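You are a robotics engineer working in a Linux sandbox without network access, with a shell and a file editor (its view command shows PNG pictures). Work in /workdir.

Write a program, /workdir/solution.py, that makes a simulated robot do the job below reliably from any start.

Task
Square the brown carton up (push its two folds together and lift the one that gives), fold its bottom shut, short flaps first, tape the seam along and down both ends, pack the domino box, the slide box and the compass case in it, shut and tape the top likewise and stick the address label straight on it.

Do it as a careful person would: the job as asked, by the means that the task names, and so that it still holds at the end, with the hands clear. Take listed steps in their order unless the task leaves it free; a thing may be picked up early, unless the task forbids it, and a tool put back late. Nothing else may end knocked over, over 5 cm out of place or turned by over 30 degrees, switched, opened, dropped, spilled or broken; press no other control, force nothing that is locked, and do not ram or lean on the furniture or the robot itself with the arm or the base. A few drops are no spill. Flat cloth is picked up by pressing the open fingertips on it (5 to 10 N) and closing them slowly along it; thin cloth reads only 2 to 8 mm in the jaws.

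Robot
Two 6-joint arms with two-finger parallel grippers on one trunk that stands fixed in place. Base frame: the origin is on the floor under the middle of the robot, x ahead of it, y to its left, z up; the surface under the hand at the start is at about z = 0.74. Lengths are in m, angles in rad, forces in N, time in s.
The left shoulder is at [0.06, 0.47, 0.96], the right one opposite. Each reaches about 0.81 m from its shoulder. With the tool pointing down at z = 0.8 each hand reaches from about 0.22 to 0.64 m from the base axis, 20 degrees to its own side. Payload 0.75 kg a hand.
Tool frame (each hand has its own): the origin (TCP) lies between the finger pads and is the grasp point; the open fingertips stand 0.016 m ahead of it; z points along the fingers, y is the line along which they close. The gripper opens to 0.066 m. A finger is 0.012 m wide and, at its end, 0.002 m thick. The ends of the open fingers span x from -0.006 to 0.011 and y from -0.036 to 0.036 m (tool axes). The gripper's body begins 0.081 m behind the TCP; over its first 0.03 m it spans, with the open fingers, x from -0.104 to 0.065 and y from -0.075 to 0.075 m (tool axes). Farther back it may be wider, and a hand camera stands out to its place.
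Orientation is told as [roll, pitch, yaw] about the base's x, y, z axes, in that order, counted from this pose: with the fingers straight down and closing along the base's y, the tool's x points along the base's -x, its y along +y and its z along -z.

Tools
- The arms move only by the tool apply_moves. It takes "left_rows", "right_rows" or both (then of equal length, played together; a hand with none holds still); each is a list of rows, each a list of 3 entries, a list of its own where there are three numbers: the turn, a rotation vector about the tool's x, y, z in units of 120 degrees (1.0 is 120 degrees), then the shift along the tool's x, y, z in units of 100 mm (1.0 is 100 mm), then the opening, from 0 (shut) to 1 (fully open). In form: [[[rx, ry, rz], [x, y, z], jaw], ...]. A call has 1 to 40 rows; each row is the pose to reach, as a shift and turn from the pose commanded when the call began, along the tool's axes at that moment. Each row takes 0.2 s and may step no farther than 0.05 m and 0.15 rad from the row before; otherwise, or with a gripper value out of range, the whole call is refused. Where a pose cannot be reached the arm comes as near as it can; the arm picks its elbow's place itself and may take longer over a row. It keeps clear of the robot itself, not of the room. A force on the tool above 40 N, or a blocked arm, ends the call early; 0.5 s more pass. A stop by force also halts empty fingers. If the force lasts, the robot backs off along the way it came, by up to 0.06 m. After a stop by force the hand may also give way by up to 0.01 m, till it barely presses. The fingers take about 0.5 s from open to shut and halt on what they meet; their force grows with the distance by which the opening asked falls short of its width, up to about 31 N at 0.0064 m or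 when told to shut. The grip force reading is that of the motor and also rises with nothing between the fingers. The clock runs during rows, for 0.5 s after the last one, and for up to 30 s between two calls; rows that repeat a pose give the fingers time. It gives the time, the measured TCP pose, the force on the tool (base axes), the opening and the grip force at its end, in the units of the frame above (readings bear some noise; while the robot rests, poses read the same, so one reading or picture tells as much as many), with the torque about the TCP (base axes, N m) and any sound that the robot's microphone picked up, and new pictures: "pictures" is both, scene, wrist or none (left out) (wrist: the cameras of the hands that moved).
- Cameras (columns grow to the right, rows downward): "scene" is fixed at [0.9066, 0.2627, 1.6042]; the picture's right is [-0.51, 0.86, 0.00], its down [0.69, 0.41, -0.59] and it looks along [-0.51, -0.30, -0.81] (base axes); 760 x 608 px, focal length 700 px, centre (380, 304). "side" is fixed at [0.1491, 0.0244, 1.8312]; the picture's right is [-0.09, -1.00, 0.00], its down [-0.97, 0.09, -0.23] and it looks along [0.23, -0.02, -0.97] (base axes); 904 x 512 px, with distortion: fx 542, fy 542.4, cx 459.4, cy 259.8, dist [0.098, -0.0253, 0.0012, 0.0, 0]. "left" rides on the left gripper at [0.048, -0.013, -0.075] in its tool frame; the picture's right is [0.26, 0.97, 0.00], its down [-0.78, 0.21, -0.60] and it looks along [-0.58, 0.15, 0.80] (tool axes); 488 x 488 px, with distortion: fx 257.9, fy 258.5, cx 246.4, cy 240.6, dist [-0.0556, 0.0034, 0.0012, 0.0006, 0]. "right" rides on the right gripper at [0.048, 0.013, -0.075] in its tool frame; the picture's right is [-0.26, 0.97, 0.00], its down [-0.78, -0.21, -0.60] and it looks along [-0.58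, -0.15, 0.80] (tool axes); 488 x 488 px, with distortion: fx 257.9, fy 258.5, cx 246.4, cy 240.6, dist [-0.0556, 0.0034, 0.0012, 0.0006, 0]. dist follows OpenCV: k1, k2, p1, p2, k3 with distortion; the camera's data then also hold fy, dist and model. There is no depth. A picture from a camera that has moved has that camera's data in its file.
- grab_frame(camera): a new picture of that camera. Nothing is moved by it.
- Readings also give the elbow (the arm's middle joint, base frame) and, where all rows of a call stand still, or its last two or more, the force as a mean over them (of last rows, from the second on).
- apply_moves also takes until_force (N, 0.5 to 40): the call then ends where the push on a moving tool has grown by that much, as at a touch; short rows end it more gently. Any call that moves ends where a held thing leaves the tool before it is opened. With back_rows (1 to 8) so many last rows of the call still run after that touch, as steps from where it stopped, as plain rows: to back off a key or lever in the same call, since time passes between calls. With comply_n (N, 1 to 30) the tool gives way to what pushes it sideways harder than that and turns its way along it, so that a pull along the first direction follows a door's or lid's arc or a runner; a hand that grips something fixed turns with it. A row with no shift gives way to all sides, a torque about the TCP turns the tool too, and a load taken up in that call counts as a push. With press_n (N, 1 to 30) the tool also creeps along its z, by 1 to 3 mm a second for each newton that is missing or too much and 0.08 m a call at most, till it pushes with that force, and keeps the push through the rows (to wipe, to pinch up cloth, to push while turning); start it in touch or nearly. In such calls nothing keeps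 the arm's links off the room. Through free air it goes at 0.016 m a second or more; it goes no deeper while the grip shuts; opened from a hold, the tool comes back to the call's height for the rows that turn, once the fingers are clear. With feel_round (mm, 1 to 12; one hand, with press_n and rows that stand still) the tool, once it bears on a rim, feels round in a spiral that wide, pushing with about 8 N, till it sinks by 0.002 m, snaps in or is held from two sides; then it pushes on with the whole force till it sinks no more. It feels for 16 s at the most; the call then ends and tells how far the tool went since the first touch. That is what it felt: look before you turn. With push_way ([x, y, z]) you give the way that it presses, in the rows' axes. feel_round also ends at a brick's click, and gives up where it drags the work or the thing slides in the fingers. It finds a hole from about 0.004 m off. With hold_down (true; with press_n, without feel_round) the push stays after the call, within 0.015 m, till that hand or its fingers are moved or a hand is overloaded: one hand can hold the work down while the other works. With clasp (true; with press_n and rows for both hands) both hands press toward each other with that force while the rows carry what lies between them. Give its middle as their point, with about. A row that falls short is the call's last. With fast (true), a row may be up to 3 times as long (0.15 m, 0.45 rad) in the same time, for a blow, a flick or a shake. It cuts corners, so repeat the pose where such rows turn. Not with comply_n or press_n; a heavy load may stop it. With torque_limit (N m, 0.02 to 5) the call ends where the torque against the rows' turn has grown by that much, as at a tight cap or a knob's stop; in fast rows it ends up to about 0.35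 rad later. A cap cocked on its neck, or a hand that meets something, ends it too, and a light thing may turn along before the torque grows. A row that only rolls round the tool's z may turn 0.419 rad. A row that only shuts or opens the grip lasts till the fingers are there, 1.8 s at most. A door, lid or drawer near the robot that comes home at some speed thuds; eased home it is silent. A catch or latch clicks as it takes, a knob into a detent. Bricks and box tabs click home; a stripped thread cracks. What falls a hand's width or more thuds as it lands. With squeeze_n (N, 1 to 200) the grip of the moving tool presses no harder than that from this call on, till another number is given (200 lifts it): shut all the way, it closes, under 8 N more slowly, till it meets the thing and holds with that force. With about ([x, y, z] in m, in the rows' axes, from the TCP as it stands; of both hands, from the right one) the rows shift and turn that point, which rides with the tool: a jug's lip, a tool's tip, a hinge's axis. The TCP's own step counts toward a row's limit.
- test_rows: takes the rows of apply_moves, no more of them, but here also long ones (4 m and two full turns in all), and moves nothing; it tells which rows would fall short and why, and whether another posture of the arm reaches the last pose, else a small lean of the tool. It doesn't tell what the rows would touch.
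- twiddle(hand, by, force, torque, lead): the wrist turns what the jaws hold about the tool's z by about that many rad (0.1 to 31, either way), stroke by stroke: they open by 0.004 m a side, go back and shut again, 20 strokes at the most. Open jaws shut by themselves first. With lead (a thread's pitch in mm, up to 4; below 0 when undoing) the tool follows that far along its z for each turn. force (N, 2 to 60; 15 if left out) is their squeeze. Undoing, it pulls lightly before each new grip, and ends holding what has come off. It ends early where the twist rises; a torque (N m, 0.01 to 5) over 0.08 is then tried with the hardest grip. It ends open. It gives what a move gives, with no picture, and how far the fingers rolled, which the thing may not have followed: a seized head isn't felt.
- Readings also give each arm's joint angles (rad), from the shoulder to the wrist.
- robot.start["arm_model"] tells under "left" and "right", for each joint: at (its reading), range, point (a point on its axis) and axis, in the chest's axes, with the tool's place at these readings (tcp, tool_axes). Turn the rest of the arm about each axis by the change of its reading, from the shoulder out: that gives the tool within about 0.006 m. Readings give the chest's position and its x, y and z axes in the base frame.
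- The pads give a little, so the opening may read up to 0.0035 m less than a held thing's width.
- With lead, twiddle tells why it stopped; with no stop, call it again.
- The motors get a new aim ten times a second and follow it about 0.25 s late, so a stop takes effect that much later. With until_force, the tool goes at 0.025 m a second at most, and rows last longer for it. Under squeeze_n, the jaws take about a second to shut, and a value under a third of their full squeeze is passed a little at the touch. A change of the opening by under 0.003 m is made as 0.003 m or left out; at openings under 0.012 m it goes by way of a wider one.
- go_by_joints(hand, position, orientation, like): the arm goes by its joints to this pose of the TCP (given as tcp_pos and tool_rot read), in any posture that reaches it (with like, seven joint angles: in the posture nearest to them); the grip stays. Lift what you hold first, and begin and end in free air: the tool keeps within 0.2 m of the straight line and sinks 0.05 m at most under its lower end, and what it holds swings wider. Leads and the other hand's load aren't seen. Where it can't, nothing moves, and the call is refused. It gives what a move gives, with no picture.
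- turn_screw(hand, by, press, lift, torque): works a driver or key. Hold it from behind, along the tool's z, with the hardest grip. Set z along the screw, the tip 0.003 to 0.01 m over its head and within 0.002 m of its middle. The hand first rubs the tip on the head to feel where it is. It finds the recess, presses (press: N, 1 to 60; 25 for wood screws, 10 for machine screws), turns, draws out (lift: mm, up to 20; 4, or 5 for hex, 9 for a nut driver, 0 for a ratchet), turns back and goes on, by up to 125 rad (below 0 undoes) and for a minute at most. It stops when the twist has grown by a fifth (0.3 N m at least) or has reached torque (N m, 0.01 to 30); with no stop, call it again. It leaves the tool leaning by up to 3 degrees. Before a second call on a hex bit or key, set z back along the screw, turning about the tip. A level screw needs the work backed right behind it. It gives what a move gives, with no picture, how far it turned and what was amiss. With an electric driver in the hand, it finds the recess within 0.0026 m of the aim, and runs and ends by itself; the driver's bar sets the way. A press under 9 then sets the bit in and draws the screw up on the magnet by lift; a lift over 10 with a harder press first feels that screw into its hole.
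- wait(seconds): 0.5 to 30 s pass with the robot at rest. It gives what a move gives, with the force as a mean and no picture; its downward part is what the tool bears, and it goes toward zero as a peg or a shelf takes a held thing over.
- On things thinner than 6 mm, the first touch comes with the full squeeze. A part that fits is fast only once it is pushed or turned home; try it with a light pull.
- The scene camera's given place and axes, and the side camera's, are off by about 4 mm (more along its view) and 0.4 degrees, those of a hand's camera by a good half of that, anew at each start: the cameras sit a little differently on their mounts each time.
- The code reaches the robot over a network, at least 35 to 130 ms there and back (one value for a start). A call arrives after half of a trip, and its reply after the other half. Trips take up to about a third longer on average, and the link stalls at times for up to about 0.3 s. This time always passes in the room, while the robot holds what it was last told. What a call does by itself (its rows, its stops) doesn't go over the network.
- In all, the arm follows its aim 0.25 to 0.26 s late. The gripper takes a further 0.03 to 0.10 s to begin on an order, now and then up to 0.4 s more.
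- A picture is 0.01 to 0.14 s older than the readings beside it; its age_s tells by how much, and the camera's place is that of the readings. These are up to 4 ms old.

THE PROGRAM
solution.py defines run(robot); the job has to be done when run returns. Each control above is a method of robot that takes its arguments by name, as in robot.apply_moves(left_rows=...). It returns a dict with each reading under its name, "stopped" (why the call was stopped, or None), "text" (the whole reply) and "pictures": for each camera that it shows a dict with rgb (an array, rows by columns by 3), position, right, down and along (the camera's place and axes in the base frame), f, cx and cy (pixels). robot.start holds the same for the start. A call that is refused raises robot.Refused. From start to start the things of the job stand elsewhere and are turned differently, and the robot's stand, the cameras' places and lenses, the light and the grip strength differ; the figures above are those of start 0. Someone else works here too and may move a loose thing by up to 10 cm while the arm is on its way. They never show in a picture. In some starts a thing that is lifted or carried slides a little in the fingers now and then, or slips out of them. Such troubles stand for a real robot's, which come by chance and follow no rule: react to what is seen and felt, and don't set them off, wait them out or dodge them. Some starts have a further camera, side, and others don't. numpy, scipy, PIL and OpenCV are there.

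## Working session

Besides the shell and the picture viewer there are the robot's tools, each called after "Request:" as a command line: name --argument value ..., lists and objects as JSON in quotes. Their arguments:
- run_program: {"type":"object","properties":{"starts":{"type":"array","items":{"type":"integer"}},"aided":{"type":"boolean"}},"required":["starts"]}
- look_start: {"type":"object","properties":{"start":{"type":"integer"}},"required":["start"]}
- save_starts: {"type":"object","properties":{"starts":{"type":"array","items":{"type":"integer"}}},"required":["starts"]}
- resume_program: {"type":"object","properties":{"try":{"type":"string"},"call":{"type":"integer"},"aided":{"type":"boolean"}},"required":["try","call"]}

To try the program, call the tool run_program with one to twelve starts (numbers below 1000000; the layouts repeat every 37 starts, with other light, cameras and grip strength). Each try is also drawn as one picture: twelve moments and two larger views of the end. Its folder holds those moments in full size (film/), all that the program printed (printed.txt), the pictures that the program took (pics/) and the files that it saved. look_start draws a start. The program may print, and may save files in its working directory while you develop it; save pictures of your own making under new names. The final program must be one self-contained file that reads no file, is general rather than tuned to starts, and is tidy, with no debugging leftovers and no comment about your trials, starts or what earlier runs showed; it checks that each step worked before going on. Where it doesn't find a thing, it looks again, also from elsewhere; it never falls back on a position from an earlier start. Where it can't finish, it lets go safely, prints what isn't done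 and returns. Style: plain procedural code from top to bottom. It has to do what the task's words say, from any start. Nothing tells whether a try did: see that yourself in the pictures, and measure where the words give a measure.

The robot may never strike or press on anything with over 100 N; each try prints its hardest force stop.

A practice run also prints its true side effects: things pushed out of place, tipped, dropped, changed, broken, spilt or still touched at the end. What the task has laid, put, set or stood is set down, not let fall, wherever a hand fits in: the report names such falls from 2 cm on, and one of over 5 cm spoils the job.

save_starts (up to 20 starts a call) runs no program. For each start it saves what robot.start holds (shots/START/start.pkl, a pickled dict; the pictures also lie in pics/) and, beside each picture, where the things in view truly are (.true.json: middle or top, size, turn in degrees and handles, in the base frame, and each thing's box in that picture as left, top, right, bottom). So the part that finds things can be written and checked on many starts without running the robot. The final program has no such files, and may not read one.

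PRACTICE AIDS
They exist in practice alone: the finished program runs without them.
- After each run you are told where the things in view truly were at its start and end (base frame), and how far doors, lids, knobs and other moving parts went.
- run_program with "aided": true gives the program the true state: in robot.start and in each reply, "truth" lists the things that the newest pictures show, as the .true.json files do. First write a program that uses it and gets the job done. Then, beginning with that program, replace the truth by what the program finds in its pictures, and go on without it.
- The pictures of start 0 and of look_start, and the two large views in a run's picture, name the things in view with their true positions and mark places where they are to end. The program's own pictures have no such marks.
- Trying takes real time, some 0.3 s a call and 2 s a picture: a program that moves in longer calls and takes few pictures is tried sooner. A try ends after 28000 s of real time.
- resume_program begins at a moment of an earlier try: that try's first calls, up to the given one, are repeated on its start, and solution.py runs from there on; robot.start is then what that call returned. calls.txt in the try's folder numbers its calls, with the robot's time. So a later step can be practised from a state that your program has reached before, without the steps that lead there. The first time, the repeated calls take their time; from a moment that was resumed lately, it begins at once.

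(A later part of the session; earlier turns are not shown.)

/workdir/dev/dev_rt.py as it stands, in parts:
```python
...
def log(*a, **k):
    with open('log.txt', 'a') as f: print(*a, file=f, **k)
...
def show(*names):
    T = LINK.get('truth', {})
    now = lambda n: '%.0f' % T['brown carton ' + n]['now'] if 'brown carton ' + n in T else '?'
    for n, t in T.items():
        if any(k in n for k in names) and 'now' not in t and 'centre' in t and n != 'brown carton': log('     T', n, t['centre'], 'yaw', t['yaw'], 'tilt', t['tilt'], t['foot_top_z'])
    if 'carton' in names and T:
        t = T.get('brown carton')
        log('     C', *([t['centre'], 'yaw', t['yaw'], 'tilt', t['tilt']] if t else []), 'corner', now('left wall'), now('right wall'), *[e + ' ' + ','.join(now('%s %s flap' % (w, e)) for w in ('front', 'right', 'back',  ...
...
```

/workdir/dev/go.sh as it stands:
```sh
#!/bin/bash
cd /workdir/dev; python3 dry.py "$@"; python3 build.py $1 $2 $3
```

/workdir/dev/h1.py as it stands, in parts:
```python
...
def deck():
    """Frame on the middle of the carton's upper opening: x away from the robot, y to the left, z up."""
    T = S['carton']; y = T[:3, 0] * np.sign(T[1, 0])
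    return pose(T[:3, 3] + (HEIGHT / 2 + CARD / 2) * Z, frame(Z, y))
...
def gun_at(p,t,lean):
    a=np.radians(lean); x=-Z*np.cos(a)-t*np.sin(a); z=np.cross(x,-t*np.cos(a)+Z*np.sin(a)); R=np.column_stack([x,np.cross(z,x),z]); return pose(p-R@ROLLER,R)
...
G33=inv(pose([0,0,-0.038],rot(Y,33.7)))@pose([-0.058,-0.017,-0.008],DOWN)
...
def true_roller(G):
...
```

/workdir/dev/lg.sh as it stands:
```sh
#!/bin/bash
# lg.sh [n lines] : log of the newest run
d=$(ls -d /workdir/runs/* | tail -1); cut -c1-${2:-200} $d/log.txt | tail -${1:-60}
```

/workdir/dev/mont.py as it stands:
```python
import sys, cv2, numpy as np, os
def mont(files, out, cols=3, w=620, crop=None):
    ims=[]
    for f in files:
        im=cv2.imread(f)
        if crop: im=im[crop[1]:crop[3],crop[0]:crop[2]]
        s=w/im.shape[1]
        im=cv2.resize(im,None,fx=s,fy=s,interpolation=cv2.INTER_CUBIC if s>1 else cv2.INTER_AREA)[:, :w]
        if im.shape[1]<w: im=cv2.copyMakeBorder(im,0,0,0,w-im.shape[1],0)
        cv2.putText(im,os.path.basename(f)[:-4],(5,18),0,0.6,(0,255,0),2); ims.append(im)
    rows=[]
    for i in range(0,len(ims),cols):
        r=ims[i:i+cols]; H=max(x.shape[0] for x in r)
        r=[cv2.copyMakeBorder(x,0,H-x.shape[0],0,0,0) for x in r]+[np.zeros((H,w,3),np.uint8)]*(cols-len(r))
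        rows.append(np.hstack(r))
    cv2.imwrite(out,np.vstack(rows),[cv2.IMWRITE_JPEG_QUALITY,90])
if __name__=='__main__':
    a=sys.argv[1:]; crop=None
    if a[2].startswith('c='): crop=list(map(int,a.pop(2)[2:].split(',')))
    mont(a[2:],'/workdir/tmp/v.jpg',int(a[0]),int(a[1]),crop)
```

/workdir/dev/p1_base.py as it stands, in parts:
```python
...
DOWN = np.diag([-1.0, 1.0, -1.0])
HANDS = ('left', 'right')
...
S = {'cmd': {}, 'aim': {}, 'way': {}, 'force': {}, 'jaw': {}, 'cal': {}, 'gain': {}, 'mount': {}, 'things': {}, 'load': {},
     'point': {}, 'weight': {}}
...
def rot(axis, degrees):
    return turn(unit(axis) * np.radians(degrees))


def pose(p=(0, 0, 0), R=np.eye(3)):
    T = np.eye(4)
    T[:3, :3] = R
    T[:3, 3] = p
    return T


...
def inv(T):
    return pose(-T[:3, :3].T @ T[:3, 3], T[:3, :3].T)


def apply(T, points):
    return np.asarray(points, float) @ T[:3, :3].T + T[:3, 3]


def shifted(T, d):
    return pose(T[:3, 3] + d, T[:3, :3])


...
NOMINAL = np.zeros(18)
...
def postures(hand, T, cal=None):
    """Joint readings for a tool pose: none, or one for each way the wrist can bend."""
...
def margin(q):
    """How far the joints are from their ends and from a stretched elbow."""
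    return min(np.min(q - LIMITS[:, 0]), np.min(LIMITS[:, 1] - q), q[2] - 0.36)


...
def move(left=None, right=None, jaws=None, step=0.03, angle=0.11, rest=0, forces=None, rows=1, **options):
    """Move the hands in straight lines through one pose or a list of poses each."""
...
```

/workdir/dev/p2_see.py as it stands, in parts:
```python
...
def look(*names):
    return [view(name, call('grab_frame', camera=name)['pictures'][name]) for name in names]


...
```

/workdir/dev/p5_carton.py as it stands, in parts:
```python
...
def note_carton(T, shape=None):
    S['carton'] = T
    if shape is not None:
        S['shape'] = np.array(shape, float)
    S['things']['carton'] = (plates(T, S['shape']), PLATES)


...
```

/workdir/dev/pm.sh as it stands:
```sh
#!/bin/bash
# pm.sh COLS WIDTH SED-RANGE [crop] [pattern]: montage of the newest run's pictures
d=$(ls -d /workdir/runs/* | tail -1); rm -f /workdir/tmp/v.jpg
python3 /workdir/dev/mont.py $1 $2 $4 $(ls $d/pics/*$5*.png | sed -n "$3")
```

```bash
cd /workdir/dev; ./lg.sh 40 220; ls /workdir/runs/038_start9 /workdir/runs/038_start9/pics /workdir/runs/038_start9/film; cat /workdir/runs/038_start9/printed.txt | head -30; cat t8.py; cat dry.py sim.py
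```

```text
#252 t=613 | l [0.354 0.085 0.932] e[ 0 -1 2] r[-0.5 0.3 0.5] F[ 2 -2 21] w65.5 | r [ 0.35 -0.176 1.066] e[-1 0 -3] r[0.1 0.5 0.1] F[-1 -3 -5] w21.7
     roller kin [  -2. -150.  -53.] true [   5. -147.  -51.] twist 0.0 pitch 2.7 lean -0 push [-1.4 -1.2  7.8]
#254 t=615 | r [ 0.354 -0.148 1.067] e[ 2 -3 -2] r[-1.5 0.5 0.1] F[-1 -6 -5] w21.7
#255 t=617 | r [ 0.352 -0.144 1.067] e[ 0 0 -2] r[ 1.7 0.4 -1.3] F[-1 -6 -5] w22.0
     roller kin [  -1. -112.  -51.] true [   6. -126.  -54.] twist 4.7 pitch 2.5 lean 3 push [-1.7  2.2  5.3]
#257 t=619 | r [ 0.353 -0.143 1.105] e[ 1 1 -4] r[ 2.2 0.2 -1.8] F[ 1 -3 -8] w22.2 heard: rip, rip
     roller kin [   1. -109.  -12.] true [   9. -125.  -15.] twist 5.0 pitch 3.0 lean 3 push [-2.3  1.5  4.5]
#259 t=622 | r [ 0.351 -0.142 1.148] e[-1 2 -2] r[ 1.7 0.5 -0.8] F[ 0 1 -6] w21.7
     roller kin [  -3. -110.   30.] true [   8. -115.   28.] twist 2.1 pitch 3.6 lean 0 push [-0.9 -1.1  6. ]
#261 t=624 | r [ 0.347 -0.107 1.144] e[-6 7 -2] r[ 5.8 0.8 -2.4] F[-2 -4 -6] w21.7
     roller kin [ -8. -43.  35.] true [  3. -49.  30.] twist 2.6 pitch 3.8 lean -8 push [-1.  -1.3  4.4]
#263 t=626 | r [ 0.347 -0.115 1.121] e[-6 6 0] r[ 3.8 0.8 -1.1] F[1 3 5] w21.7 heard: snap, rip
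     roller kin [ -8. -41.  16.] true [  4. -43.  13.] twist 1.5 pitch 3.9 lean -12 push [ 0.4  0.5 -3.9]
#265 t=629 | r [ 0.351 -0.056 1.117] e[-4 6 -4] r[ 4. 1.1 -1.5] F[-1 -5 1] w21.7 heard: rip, rip
     roller kin [-7. 19. 12.] true [-3. 24. 13.] twist -0.6 pitch 1.6 lean -15 push [-1.7 -1.1 -1. ]
#268 t=631 | l [0.356 0.206 0.979] e[1 0 0] r[ 0.3 -0.2 0.1] F[ 4 -2 -1] w65.9 heard: rip
     C [0.269, 0.03, 0.864] yaw -93.0 tilt 90 corner 90 90 bottom 90,90,90,90 top 2,?,?,-0
#270 t=635 | r [0.352 0.018 1.109] e[-7 7 -5] r[ 2.8 1. -0.9] F[-2 -6 2] w21.7 heard: rip, rip, rip
     roller kin [-10. 106.  10.] true [ -7. 114.  12.] twist -1.7 pitch 1.3 lean -19 push [-0.1  0.9 -5.4]
#272 t=635 | r [0.352 0.019 1.109] e[-7 7 -5] r[ 2.8 1. -0.9] F[-1 -6 1] w21.7
== MARK along 272
/workdir/runs/038_start9:
calls.txt
film
film.png
log.txt
mark_along.pkl
pics
printed.txt
raw.pkl
solution.py

/workdir/runs/038_start9/film:
00_610s.png
01_613s.png
02_617s.png
03_617s.png
04_619s.png
05_622s.png
06_624s.png
07_626s.png
08_629s.png
09_629s.png
10_635s.png
11_635s.png

/workdir/runs/038_start9/pics:
305_scene.json
305_scene.png
308_scene.json
308_scene.png
310_scene.json
310_scene.png
312_scene.json
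312_scene.png
314_scene.json
314_scene.png
316_scene.json
316_scene.png
318_scene.json
318_scene.png
319_side.json
319_side.png
321_side.json
321_side.png
323_scene.json
323_scene.png
exec(open('/workdir/dev/off.py').read())
S['cal']={h:NOMINAL for h in HANDS}
def grip_pose(lean,flip,x=-0.062):
    a=np.radians(lean); R=frame([np.sin(a),0,-np.cos(a)],[0,-1 if flip else 1,0]); return pose([x,-0.017,0],R)
ROLLER=np.array([0.141,-0.05,0])
def gun_at(p,t,lean):
    a=np.radians(lean); x=-Z*np.cos(a)-t*np.sin(a); z=np.cross(x,-t*np.cos(a)+Z*np.sin(a)); R=np.column_stack([x,np.cross(z,x),z]); return pose(p-R@ROLLER,R)
def score(G,c,yaw,L1,top):
    t=rot(Z,yaw)@X; c=np.r_[c,top]
    W=[(-0.125,-0.04,L1),(-0.125,0.012,L1),(-0.06,0.012,(3*L1+58)/4),(0,0.012,(L1+58)/2),(0.06,0.012,(L1+58*3)/4),(0.125,0.012,58),(0.125,-0.04,58),(0.125,-0.04,38)]
    Ts=[gun_at(c+s*t+z*Z,t,l)@G for s,z,l in W]
    best=-1
    for k in (0,1):
        P=[postures('right',T) for T in Ts]
        if any(not p for p in P): return -1
        Q=np.array([p[k] for p in P])
        if np.abs(np.diff(Q,axis=0)).max()>1.5: continue
        best=max(best,min(min(margin(q) for q in Q),np.abs(Q[:,4]).min()-0.15))
    return best
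for lean in (35,50):
 for flip in (0,1):
  G=grip_pose(lean,flip)
  for L1 in (0,20):
    print('lean',lean,'flip',flip,'L1',L1,' (cols y=-0.15..0.1; x=0.37 | 0.42)')
    for yaw in (120,135,150,165,180,200,220):
        r=[[min(score(G,(x,y),yaw,L1,top) for top in (0.843,0.915)) for y in (-0.15,-0.1,-0.05,0,0.05,0.1)] for x in (0.37,0.42)]
        if np.max(r)>0: print('  ',yaw,' | '.join(' '.join('%2d'%np.degrees(v) if v>0 else ' .' for v in row) for row in r))
"""dry.py EXP RUN MARK"""
import sys
exec(open('/workdir/dev/sim.py').read())
exec(compile(open('/workdir/dev/h1.py').read(),'h1.py','exec'))
exec(compile(open('/workdir/dev/'+sys.argv[1]).read(),sys.argv[1],'exec'))
VERBOSE=len(sys.argv)>4
r=fake_at(sys.argv[2],sys.argv[3])
for h in HANDS: S['force'].setdefault(h,np.zeros(3))
try: experiment(r); print('dry ok, t=%.0f'%r.t)
except Exception: print(traceback.format_exc()[-500:])
"""dry run: a kinematic stand-in for the robot"""
exec(open('/workdir/dev/off.py').read())
class Fake:
    def __init__(s, start):
        s.start=start; s.t=0; s.q={h:np.delete(start[h+'_joint angles'],2) for h in HANDS}; s.cmd={h:read_pose(h,start) for h in HANDS}; s.jaw={h:1 for h in HANDS}
    def reply(s):
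        r={'time_s':s.t,'stopped':None,'text':'','pictures':s.start['pictures']}
        for h in HANDS:
            q=s.q[h]+sag(h,s.q[h]); T=fk(h,q,NOMINAL)
            r.update({h+'_joint angles':np.insert(q,2,0),h+'_tcp_pos':T[:3,3],h+'_tool_rot':Rotation.from_matrix(T[:3,:3]@DOWN).as_euler('xyz'),h+'_width':0.066*s.jaw[h],h+'_wrist_force':np.zeros(3),h+'_mean force':np.zeros(3),h+'_gripper_force':0,h+'_ft_torque':np.zeros(3)})
        return r
    def go_by_joints(s,hand,position,orientation,like):
        T=pose(position,Rotation.from_euler('xyz',orientation).as_matrix()@DOWN); s.cmd[hand]=T; s.q[hand]=nearest(hand,T,np.delete(like,2),NOMINAL); s.t+=0.7; return s.reply()
    def apply_moves(s,**k):
        for h in HANDS:
            if h+'_rows' in k:
                B=P=s.cmd[h]
                for r,p,j in k[h+'_rows']:
                    T=B@pose(np.array(p)/10,turn(np.array(r)*np.radians(120))); d,a=gap(P,T); P=T
                    assert d<=0.05 and a<=0.15,(d,a)
                    q=nearest(h,T,s.q[h],NOMINAL)
                    if q is None: print('unreachable row',h)
                    else: s.q[h]=q
                    s.jaw[h]=j
                s.cmd[h]=P; n=len(k[h+'_rows'])
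        s.t+=0.2*n+0.5; return s.reply()
    def wait(s,seconds): s.t+=seconds; return s.reply()
    def grab_frame(s,camera): return {'pictures':s.start['pictures']}
def fake(st): return Fake(pickle.load(open(f'/workdir/shots/{st}/start.pkl','rb')))
def fake_at(run,name):
    S.update(pickle.load(open(glob.glob(f'/workdir/runs/{run}*/mark_{name}.pkl')[0],'rb')))
    st=pickle.load(open('/workdir/shots/0/start.pkl','rb')); st.update(S['last']); r=Fake(st); r.cmd=dict(S['cmd']); r.jaw=dict(S['jaw']); LINK.update(robot=r,last=st); return r

def fit_carton(views, doubt, reach=0.12): note_carton(S['carton']); return 1
```

View /workdir/start0/pics/000_scene.png

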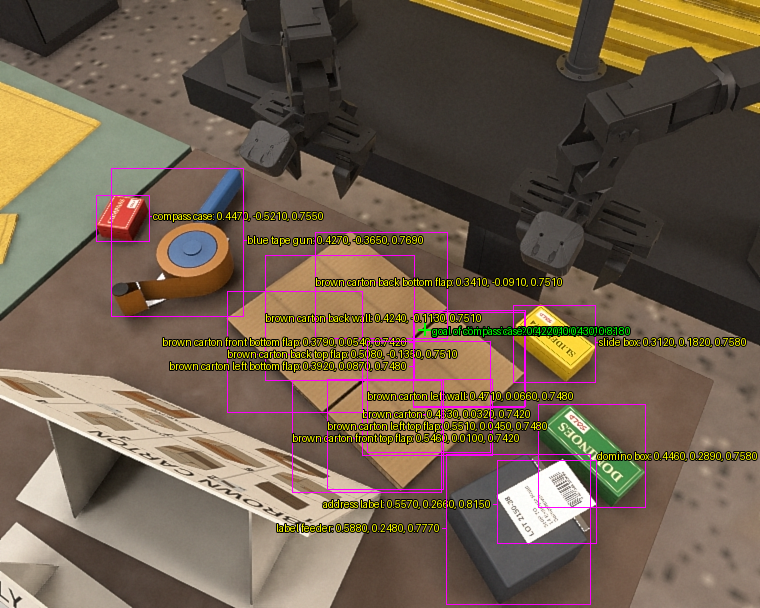

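```bash
cd /workdir/dev; ./pm.sh 3 520 '3,8p' c=370,170,570,320 scene
```

```text
(no output)
```

View /workdir/tmp/v.jpg

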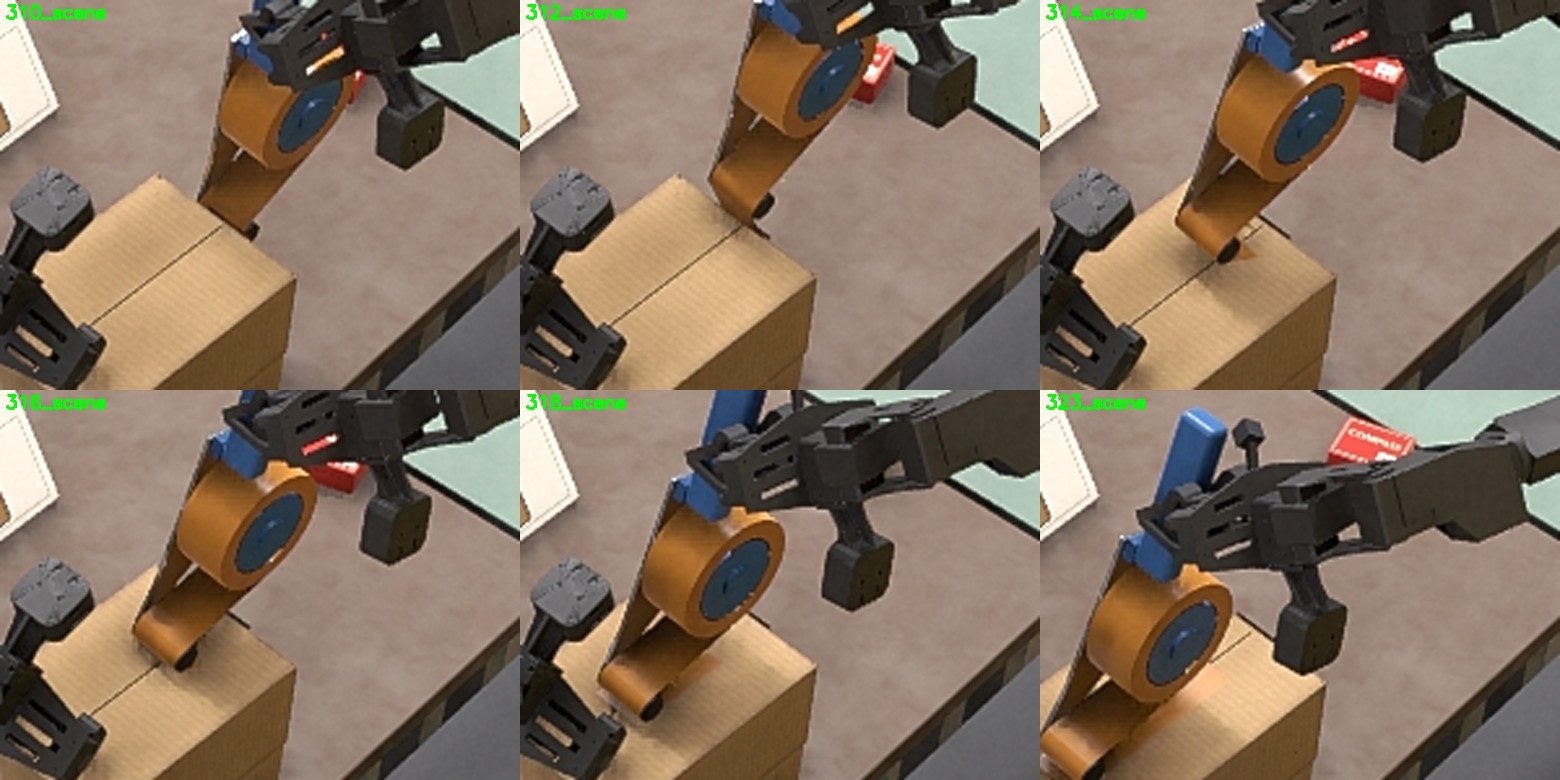

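```bash
cd /workdir/dev; ./pm.sh 2 760 '4,7p' c=415,225,495,285 scene
```

```text
(no output)
```

View /workdir/tmp/v.jpg

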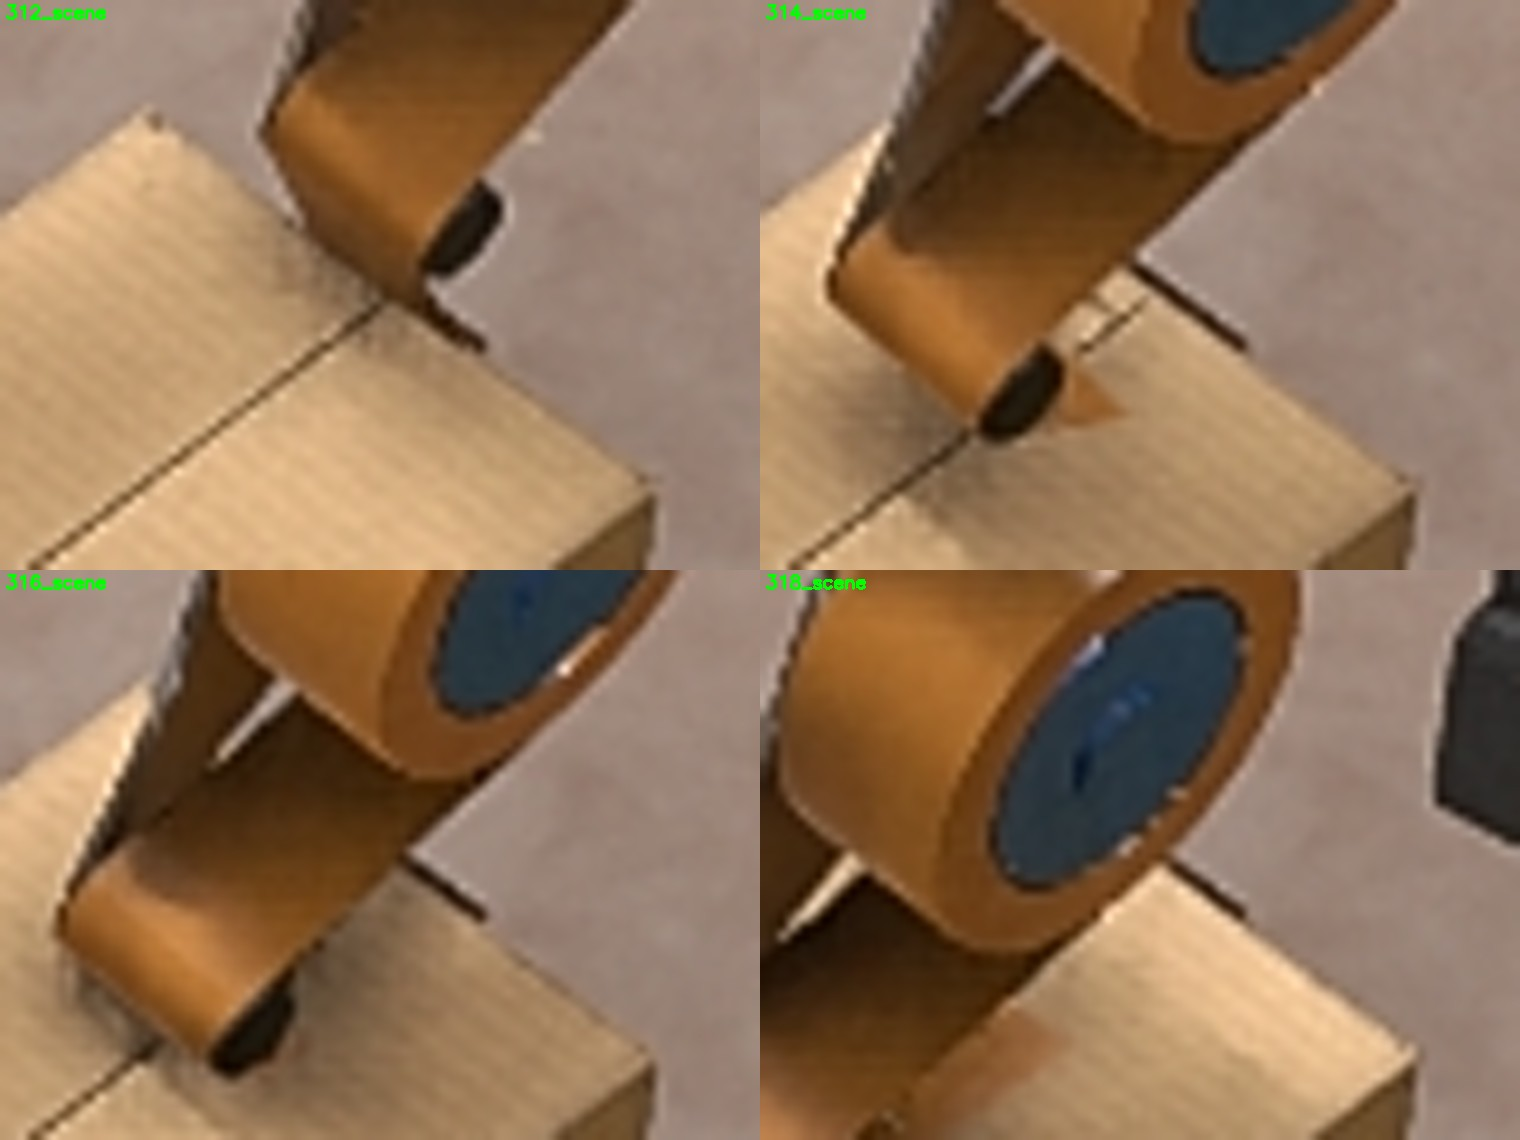

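```bash
cd /workdir/dev; cat > x20.py <<'EOF'
def experiment(robot):
    G = G33; note_carton(shifted(S['carton'], 0.02 * Y)); D = deck(); t = D[:3, 1]
    def at(s, z, L, x=0): return gun_at(apply(D, [x, s, z]), t, L) @ G
    def see(*c): look('scene', *c); true_roller(G); show('carton')
    log('lift')
    move(right=at(0.07, 0.0125, -15), forces={'right': 0 * t}, rows=3)
    for z in (0.03, 0.05, 0.07, 0.1, 0.14): move(right=at(0.07, z, -15), step=0.006); see()
    log('hops')
    move(right=at(-0.1, 0.04, 0, 0.04)); s = -0.1
    for hop in (0.0, 0.012, 0.024, 0.036):
        s += hop; log('hop', hop)
        move(right=at(s, 0.025, 0, 0.04), step=0.01); move(right=at(s, 0.0105, 0, 0.04), forces={'right': -6 * Z}, rows=4)
        s += 0.015; move(right=at(s, 0.0105, 0, 0.04), step=0.005); move(right=at(s, 0.025, 0, 0.04), forces={'right': 0 * Z}, rows=3); see()
    log('lean')
    move(right=at(s, 0.0105, 0, 0.04), forces={'right': -6 * Z}, rows=4)
    for L in (-15, -22, -28, -34, -40, -46):
        s += 0.004; move(right=at(s, 0.0105, L, 0.04), step=0.01, angle=0.04); see()
EOF
./go.sh x20.py 038 along
```

```text
cent call last):
  File "/workdir/dev/dry.py", line 9, in <module>
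    try: experiment(r); print('dry ok, t=%.0f'%r.t)
         ~~~~~~~~~~^^^
  File "x20.py", line 7, in experiment
    for z in (0.03, 0.05, 0.07, 0.1, 0.14): move(right=at(0.07, z, -15), step=0.006); see()
                                            ~~~~^^^^^^^^^^^^^^^^^^^^^^^^^^^^^^^^^^^^
  File "/workdir/dev/p1_base.py", line 296, in move
    raise Failed('the %s arm does not reach' % hand)
Failed: the right arm does not reach

resume 038_start9 call 272
```

```bash
cd /workdir/dev; sed -i 's/for z in (0.03, 0.05, 0.07, 0.1, 0.14): move(right=at(0.07, z, -15), step=0.006); see()/for s, z in ((0.07, 0.03), (0.07, 0.05), (0.06, 0.07), (0.04, 0.1), (0.0, 0.14)): move(right=at(s, z, -15), step=0.006); see()/' x20.py; ./go.sh x20.py 038 along
```

```text
int('dry ok, t=%.0f'%r.t)
         ~~~~~~~~~~^^^
  File "x20.py", line 13, in experiment
    s += 0.015; move(right=at(s, 0.0105, 0, 0.04), step=0.005); move(right=at(s, 0.025, 0, 0.04), forces={'right': 0 * Z}, rows=3); see()
                                                                ~~~~^^^^^^^^^^^^^^^^^^^^^^^^^^^^^^^^^^^^^^^^^^^^^^^^^^^^^^^^^^^^^^
  File "/workdir/dev/p1_base.py", line 296, in move
    raise Failed('the %s arm does not reach' % hand)
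Failed: the right arm does not reach

resume 038_start9 call 272
```

Request:
resume_program --try "038_start9" --call 272 --aided true

```text
start 9: the program ran to its end; ended at 665 s after 30 calls; force stops 0; side effects: lot gun is still touched; picture: runs/039_start9/film.png
truly, at the start (base frame, m): brown carton middle [0.45, 0.067, 0.742], turned -90.0 degrees; domino box middle [0.402, 0.382, 0.758], turned 126.0 degrees; brown carton inside top [0.408, 0.067, 0.818], turned -90.0 degrees; slide box middle [0.284, 0.271, 0.758], turned -89.0 degrees; compass case middle [0.492, -0.448, 0.755], turned -164.0 degrees; address label middle [0.526, 0.308, 0.815], turned -90.0 degrees; brown carton back bottom flap middle [0.364, -0.082, 0.751], turned to 0.0 degrees (shut 90.0, open 0.0); label feeder middle [0.561, 0.307, 0.777], turned -90.0 degrees; brown carton back wall middle [0.45, -0.082, 0.751], turned to 178.0 degrees (shut 90.0, open 0.0); brown carton front bottom flap middle [0.364, 0.067, 0.742], turned to 0.0 degrees (shut 90.0, open 0.0); brown carton back top flap middle [0.536, -0.082, 0.751], turned to 0.0 degrees (shut 90.0, open 0.0); brown carton left bottom flap middle [0.368, 0.103, 0.748], turned to 0.0 degrees (shut 90.0, open 0.0); blue tape gun middle [0.454, -0.304, 0.769], turned 10.0 degrees; brown carton left wall middle [0.45, 0.103, 0.748], turned to 2.0 degrees (shut 90.0, open 0.0); brown carton front top flap middle [0.536, 0.067, 0.742], turned to 0.0 degrees (shut 90.0, open 0.0); brown carton left top flap middle [0.532, 0.103, 0.748], turned to 0.0 degrees (shut 90.0, open 0.0)
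truly, at the end (base frame, m): brown carton middle [0.272, 0.029, 0.864], turned -93.0 degrees; domino box middle [0.402, 0.382, 0.758], turned 126.0 degrees; brown carton inside top [0.349, 0.026, 0.906], turned -93.0 degrees; slide box middle [0.284, 0.271, 0.758], turned -89.0 degrees; compass case middle [0.492, -0.448, 0.755], turned -164.0 degrees; address label middle [0.526, 0.308, 0.815], turned -90.0 degrees; blue tape gun middle [0.393, 0.008, 1.067], turned 136.0 degrees; brown carton left bottom flap middle [0.353, 0.099, 0.908], turned to 90.0 degrees (shut 90.0, open 0.0); brown carton left wall middle [0.355, 0.137, 0.864], turned to 89.9 degrees (shut 90.0, open 0.0); brown carton front bottom flap middle [0.31, 0.028, 0.912], turned to 90.3 degrees (shut 90.0, open 0.0); brown carton back bottom flap middle [0.388, 0.024, 0.912], turned to 90.3 degrees (shut 90.0, open 0.0); brown carton left top flap middle [0.355, 0.137, 0.782], turned to -0.0 degrees (shut 90.0, open 0.0); brown carton back wall middle [0.426, 0.022, 0.864], turned to 90.1 degrees (shut 90.0, open 0.0); brown carton right bottom flap middle [0.345, -0.048, 0.908], turned to 90.0 degrees (shut 90.0, open 0.0); brown carton front top flap middle [0.273, 0.029, 0.778], turned to 0.3 degrees (shut 90.0, open 0.0); brown carton right wall middle [0.344, -0.086, 0.864], turned to 89.9 degrees (shut 90.0, open 0.0)
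truly, parts that move: brown carton back bottom flap turns from 90 (shut) to 0 (open) degrees: 0 at the start, 0 to 90.3 on the way, 90.3 at the end; brown carton back wall turns from 90 (shut) to 0 (open) degrees: 178 at the start, 90.1 to 178 on the way, 90.1 at the end; brown carton front bottom flap turns from 90 (shut) to 0 (open) degrees: 0 at the start, 0 to 90.3 on the way, 90.3 at the end; brown carton back top flap turns from 90 (shut) to 0 (open) degrees: 0 at the start, 0 to 0 on the way, 0 at the end; brown carton left bottom flap turns from 90 (shut) to 0 (open) degrees: 0 at the start, 0 to 90 on the way, 90 at the end; brown carton left wall turns from 90 (shut) to 0 (open) degrees: 2 at the start, 2 to 89.9 on the way, 89.9 at the end; brown carton front top flap turns from 90 (shut) to 0 (open) degrees: 0 at the start, 0 to 1.5 on the way, 0.3 at the end; brown carton left top flap turns from 90 (shut) to 0 (open) degrees: 0 at the start, 0 to 0 on the way, -0 at the end
Traceback (most recent call last):
  File "solution.py", line 1226, in run
    experiment(robot)
    ~~~~~~~~~~^^^^^^^
  File "solution.py", line 1210, in experiment
    s += 0.015; move(right=at(s, 0.0105, 0, 0.04), step=0.005); move(right=at(s, 0.025, 0, 0.04), forces={'right': 0 * Z}, rows=3); see()
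                                                                ~~~~^^^^^^^^^^^^^^^^^^^^^^^^^^^^^^^^^^^^^^^^^^^^^^^^^^^^^^^^^^^^^^
  File "solution.py", line 296, in move
    raise Failed('the %s arm does not reach' % hand)
<run_path>.Failed: the right arm does not reach
```

```bash
cd /workdir/dev; ./lg.sh 100 190 | sed 's/ e\[.*w2[0-9.]*//' ; ./pm.sh 4 390 '1,16p' c=370,170,570,320 scene
```

```text
lift
#273 t=637 | l [0.354 0.206 0.98 ]
#274 t=638 | r [0.356 0.012 1.132]
     roller kin [-3. 70. 28.] true [ 2. 78. 30.] twist -1.4 pitch 1.9 lean -16 push [-0.1 -1.   1.9]
     C [0.269, 0.03, 0.864] yaw -93.0 tilt 90 corner 90 90 bottom 90,90,90,90 top 1,?,?,-0
#276 t=639 | r [0.357 0.012 1.153]
     roller kin [-2. 71. 50.] true [ 2. 78. 52.] twist -1.4 pitch 1.8 lean -16 push [ 0.2 -0.3  0.5]
     C [0.269, 0.03, 0.864] yaw -93.0 tilt 90 corner 90 90 bottom 90,90,90,90 top 1,?,?,-0
#278 t=641 | r [0.357 0.004 1.167]
     roller kin [-3. 60. 63.] true [ 2. 68. 65.] twist -1.4 pitch 2.1 lean -16 push [-1.2 -2.6  6.2]
     C [0.269, 0.03, 0.864] yaw -93.0 tilt 90 corner 90 ? bottom 90,90,90,90 top 1,?,?,-0
#280 t=643 | r [ 0.357 -0.016 1.198] heard: snap
     roller kin [-2. 41. 94.] true [ 3. 49. 96.] twist -1.2 pitch 2.2 lean -16 push [-1.6 -3.   7. ]
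     C [0.269, 0.03, 0.864] yaw -93.0 tilt 90 corner 90 ? bottom 90,90,90,90 top 1,?,?,-0
#282 t=645 | r [ 0.355 -0.057 1.24 ]
     roller kin [ -2.   2. 136.] true [  3.   8. 138.] twist -0.9 pitch 2.1 lean -16 push [-0.5 -1.3  2.7]
     C [0.269, 0.03, 0.864] yaw -93.0 tilt 90 corner 90 ? bottom 90,90,90,90 top 1,?,?,-0
hops
#284 t=647 | r [ 0.394 -0.107 1.156]
hop 0.0
#285 t=648 | r [ 0.393 -0.106 1.142]
#286 t=649 | r [ 0.396 -0.106 1.131]
#287 t=650 | r [ 0.395 -0.095 1.132]
#288 t=652 | r [ 0.392 -0.093 1.145]
     roller kin [ 37. -85.  26.] true [ 36. -79.  26.] twist -0.6 pitch 0.1 lean -1 push [-0.4 -0.4  3.9]
     C [0.27, 0.03, 0.864] yaw -93.0 tilt 90 corner 90 90 bottom 90,90,90,90 top 1,?,?,-0
hop 0.012
#290 t=653 | r [ 0.394 -0.081 1.142]
#291 t=654 | r [ 0.395 -0.078 1.131]
#292 t=655 | r [ 0.396 -0.069 1.132]
#293 t=656 | r [ 0.394 -0.067 1.148]
     roller kin [ 38. -57.  29.] true [ 34. -50.  31.] twist -1.3 pitch -0.6 lean -2 push [-0.6 -0.5  4.8]
     C [0.272, 0.029, 0.864] yaw -93.0 tilt 90 corner 90 90 bottom 90,90,90,90 top 0,?,?,-0
hop 0.024
#295 t=658 | r [ 0.394 -0.042 1.143]
#296 t=659 | r [ 0.395 -0.04 1.131]
#297 t=660 | r [ 0.398 -0.029 1.132]
#298 t=661 | r [ 0.396 -0.029 1.15 ]
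     roller kin [ 39. -19.  31.] true [ 34. -12.  32.] twist -1.3 pitch -0.7 lean -2 push [-0.6 -0.4  4.1]
     C [0.272, 0.029, 0.864] yaw -93.0 tilt 90 corner 90 90 bottom 90,90,90,90 top 0,?,?,-0
hop 0.036
#300 t=663 | r [0.396 0.01 1.144]
#301 t=664 | r [0.396 0.011 1.131]
#302 t=665 | r [0.4 0.023 1.132]
Traceback (most recent call last):
  File "solution.py", line 1226, in run
    experiment(robot)
    ~~~~~~~~~~^^^^^^^
  File "solution.py", line 1210, in experiment
    s += 0.015; move(right=at(s, 0.0105, 0, 0.04), step=0.005); move(right=at(s, 0.025, 0, 0.04), forces={'right': 0 * Z}, rows=3); see()
                                                                ~~~~^^^^^^^^^^^^^^^^^^^^^^^^^^^^^^^^^^^^^^^^^^^^^^^^^^^^^^^^^^^^^^
  File "solution.py", line 296, in move
    raise Failed('the %s arm does not reach' % hand)
<run_path>.Failed: the right arm does not reach
```

View /workdir/tmp/v.jpg

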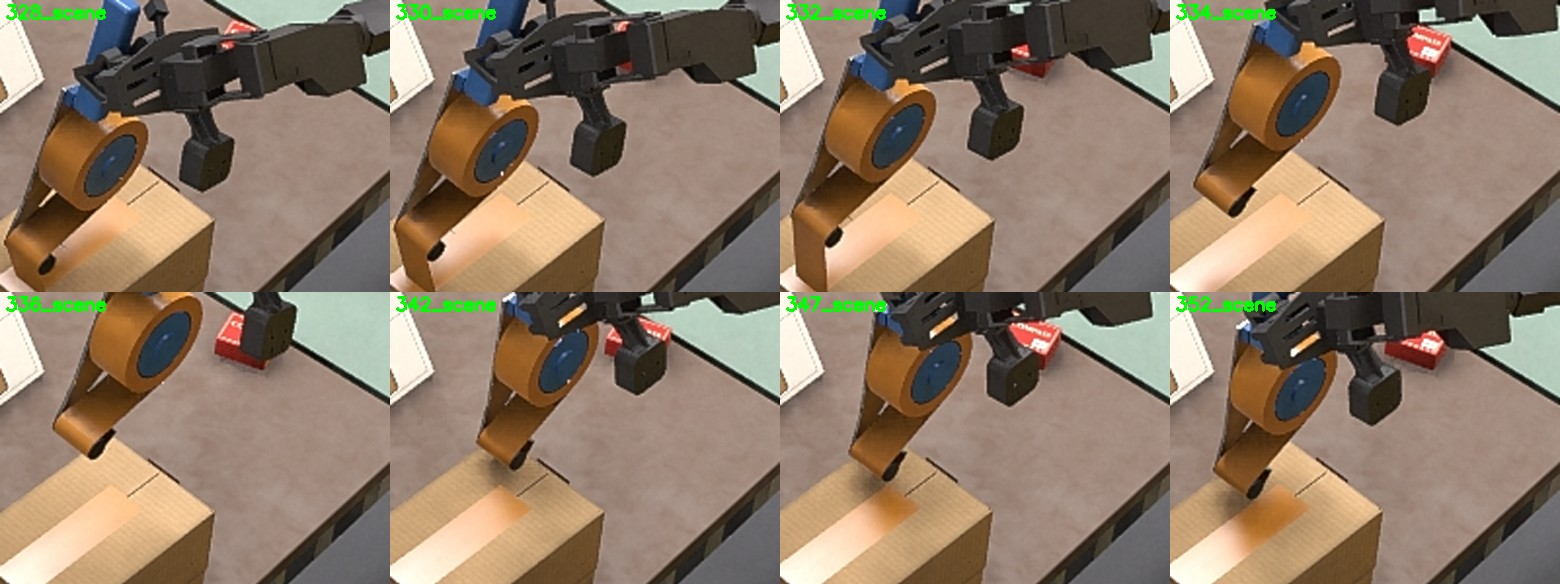

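```bash
cd /workdir/dev; cat > t9.py <<'EOF'
exec(open('/workdir/dev/off.py').read())
S['cal']={h:NOMINAL for h in HANDS}
def grip_pose(lam,flip,x=-0.058):
    G=inv(pose([0,0,-0.038],rot(Y,0)))
    R=rot(Y,-lam)@DOWN@rot(Z,180*flip); return pose([x-0.012,-0.017,0.01],R)
ROLLER=np.array([0.141,-0.05,0])
def gun_at(p,t,lean):
    a=np.radians(lean); x=-Z*np.cos(a)-t*np.sin(a); z=np.cross(x,-t*np.cos(a)+Z*np.sin(a)); R=np.column_stack([x,np.cross(z,x),z]); return pose(p-R@ROLLER,R)
def score(G,c,yaw,L1,L2,top):
    t=rot(Z,yaw)@X; c=np.r_[c,top]
    W=[(-0.127,-0.04,L1),(-0.127,0.012,L1+5)]+[(s,0.012,np.interp(s,[-0.127,0.127],[L1+5,L2])) for s in np.linspace(-0.1,0.127,6)]+[(0.127,-0.04,L2),(0.127,-0.04,L2-15)]
    Ts=[gun_at(c+s*t+z*Z,t,l)@G for s,z,l in W]
    P=[postures('right',T) for T in Ts]
    if any(not p for p in P): return -1
    best=-1
    for k in (0,1):
        Q=np.array([p[k] for p in P])
        if np.abs(np.diff(Q,axis=0)).max()>1.2: continue
        best=max(best,min(min(margin(q) for q in Q),np.abs(Q[:,4]).min()-0.1))
    return best
G33=inv(pose([0,0,-0.038],rot(Y,33.7)))@pose([-0.058,-0.017,-0.008],DOWN); print(G33, grip_pose(33.7,0))
ys=(-0.2,-0.15,-0.1,-0.05,0,0.05)
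for lam,flip in ((33.7,0),(55,1),(15,0),(75,0),(75,1)):
  G=grip_pose(lam,flip)
  print('lam',lam,'flip',flip,' (cols y=',ys,'; x=0.36 | 0.40)')
  for yaw in (90,105,120,135,150,165,180,195,210,225):
        r=[[min(max(score(G,(x,y),yaw,L1,56,top) for L1 in (-20,0)) for top in (0.843,0.915)) for y in ys] for x in (0.36,0.40)]
        if np.max(r)>0: print('  %3d'%yaw,' | '.join(' '.join('%2d'%np.degrees(v) if v>0 else ' .' for v in row) for row in r))
EOF
python3 t9.py
```

```text
[[-0.832   0.      0.5548 -0.0649]
 [ 0.      1.      0.     -0.017 ]
 [-0.5548  0.     -0.832  -0.0072]
 [ 0.      0.      0.      1.    ]] [[-0.832   0.      0.5548 -0.07  ]
 [ 0.      1.      0.     -0.017 ]
 [-0.5548  0.     -0.832   0.01  ]
 [ 0.      0.      0.      1.    ]]
lam 33.7 flip 0  (cols y= (-0.2, -0.15, -0.1, -0.05, 0, 0.05) ; x=0.36 | 0.40)
lam 55 flip 1  (cols y= (-0.2, -0.15, -0.1, -0.05, 0, 0.05) ; x=0.36 | 0.40)
  135 26 22  .  .  .  . | 30 27  .  .  .  .
  150 36 36 34 25  .  . | 35 37 36 27  .  .
  165 30 31 33 21  .  . | 28 27 15  .  .  .
  180 26 23  6  .  .  . |  9  .  .  .  .  .
lam 15 flip 0  (cols y= (-0.2, -0.15, -0.1, -0.05, 0, 0.05) ; x=0.36 | 0.40)
  105  3  6  .  .  .  . |  .  2  .  .  .  .
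  195  .  .  5  7  .  . |  1  3  .  .  .  .
  210  0  .  .  .  .  . |  .  .  .  .  .  .
lam 75 flip 0  (cols y= (-0.2, -0.15, -0.1, -0.05, 0, 0.05) ; x=0.36 | 0.40)
lam 75 flip 1  (cols y= (-0.2, -0.15, -0.1, -0.05, 0, 0.05) ; x=0.36 | 0.40)
  135  4  .  .  .  .  . |  8  .  .  .  .  .
  150 18 15 10  .  .  . | 23 12  .  .  .  .
  165 25 12  .  .  .  . |  .  .  .  .  .  .
  180  3  .  .  .  .  . |  .  .  .  .  .  .
```

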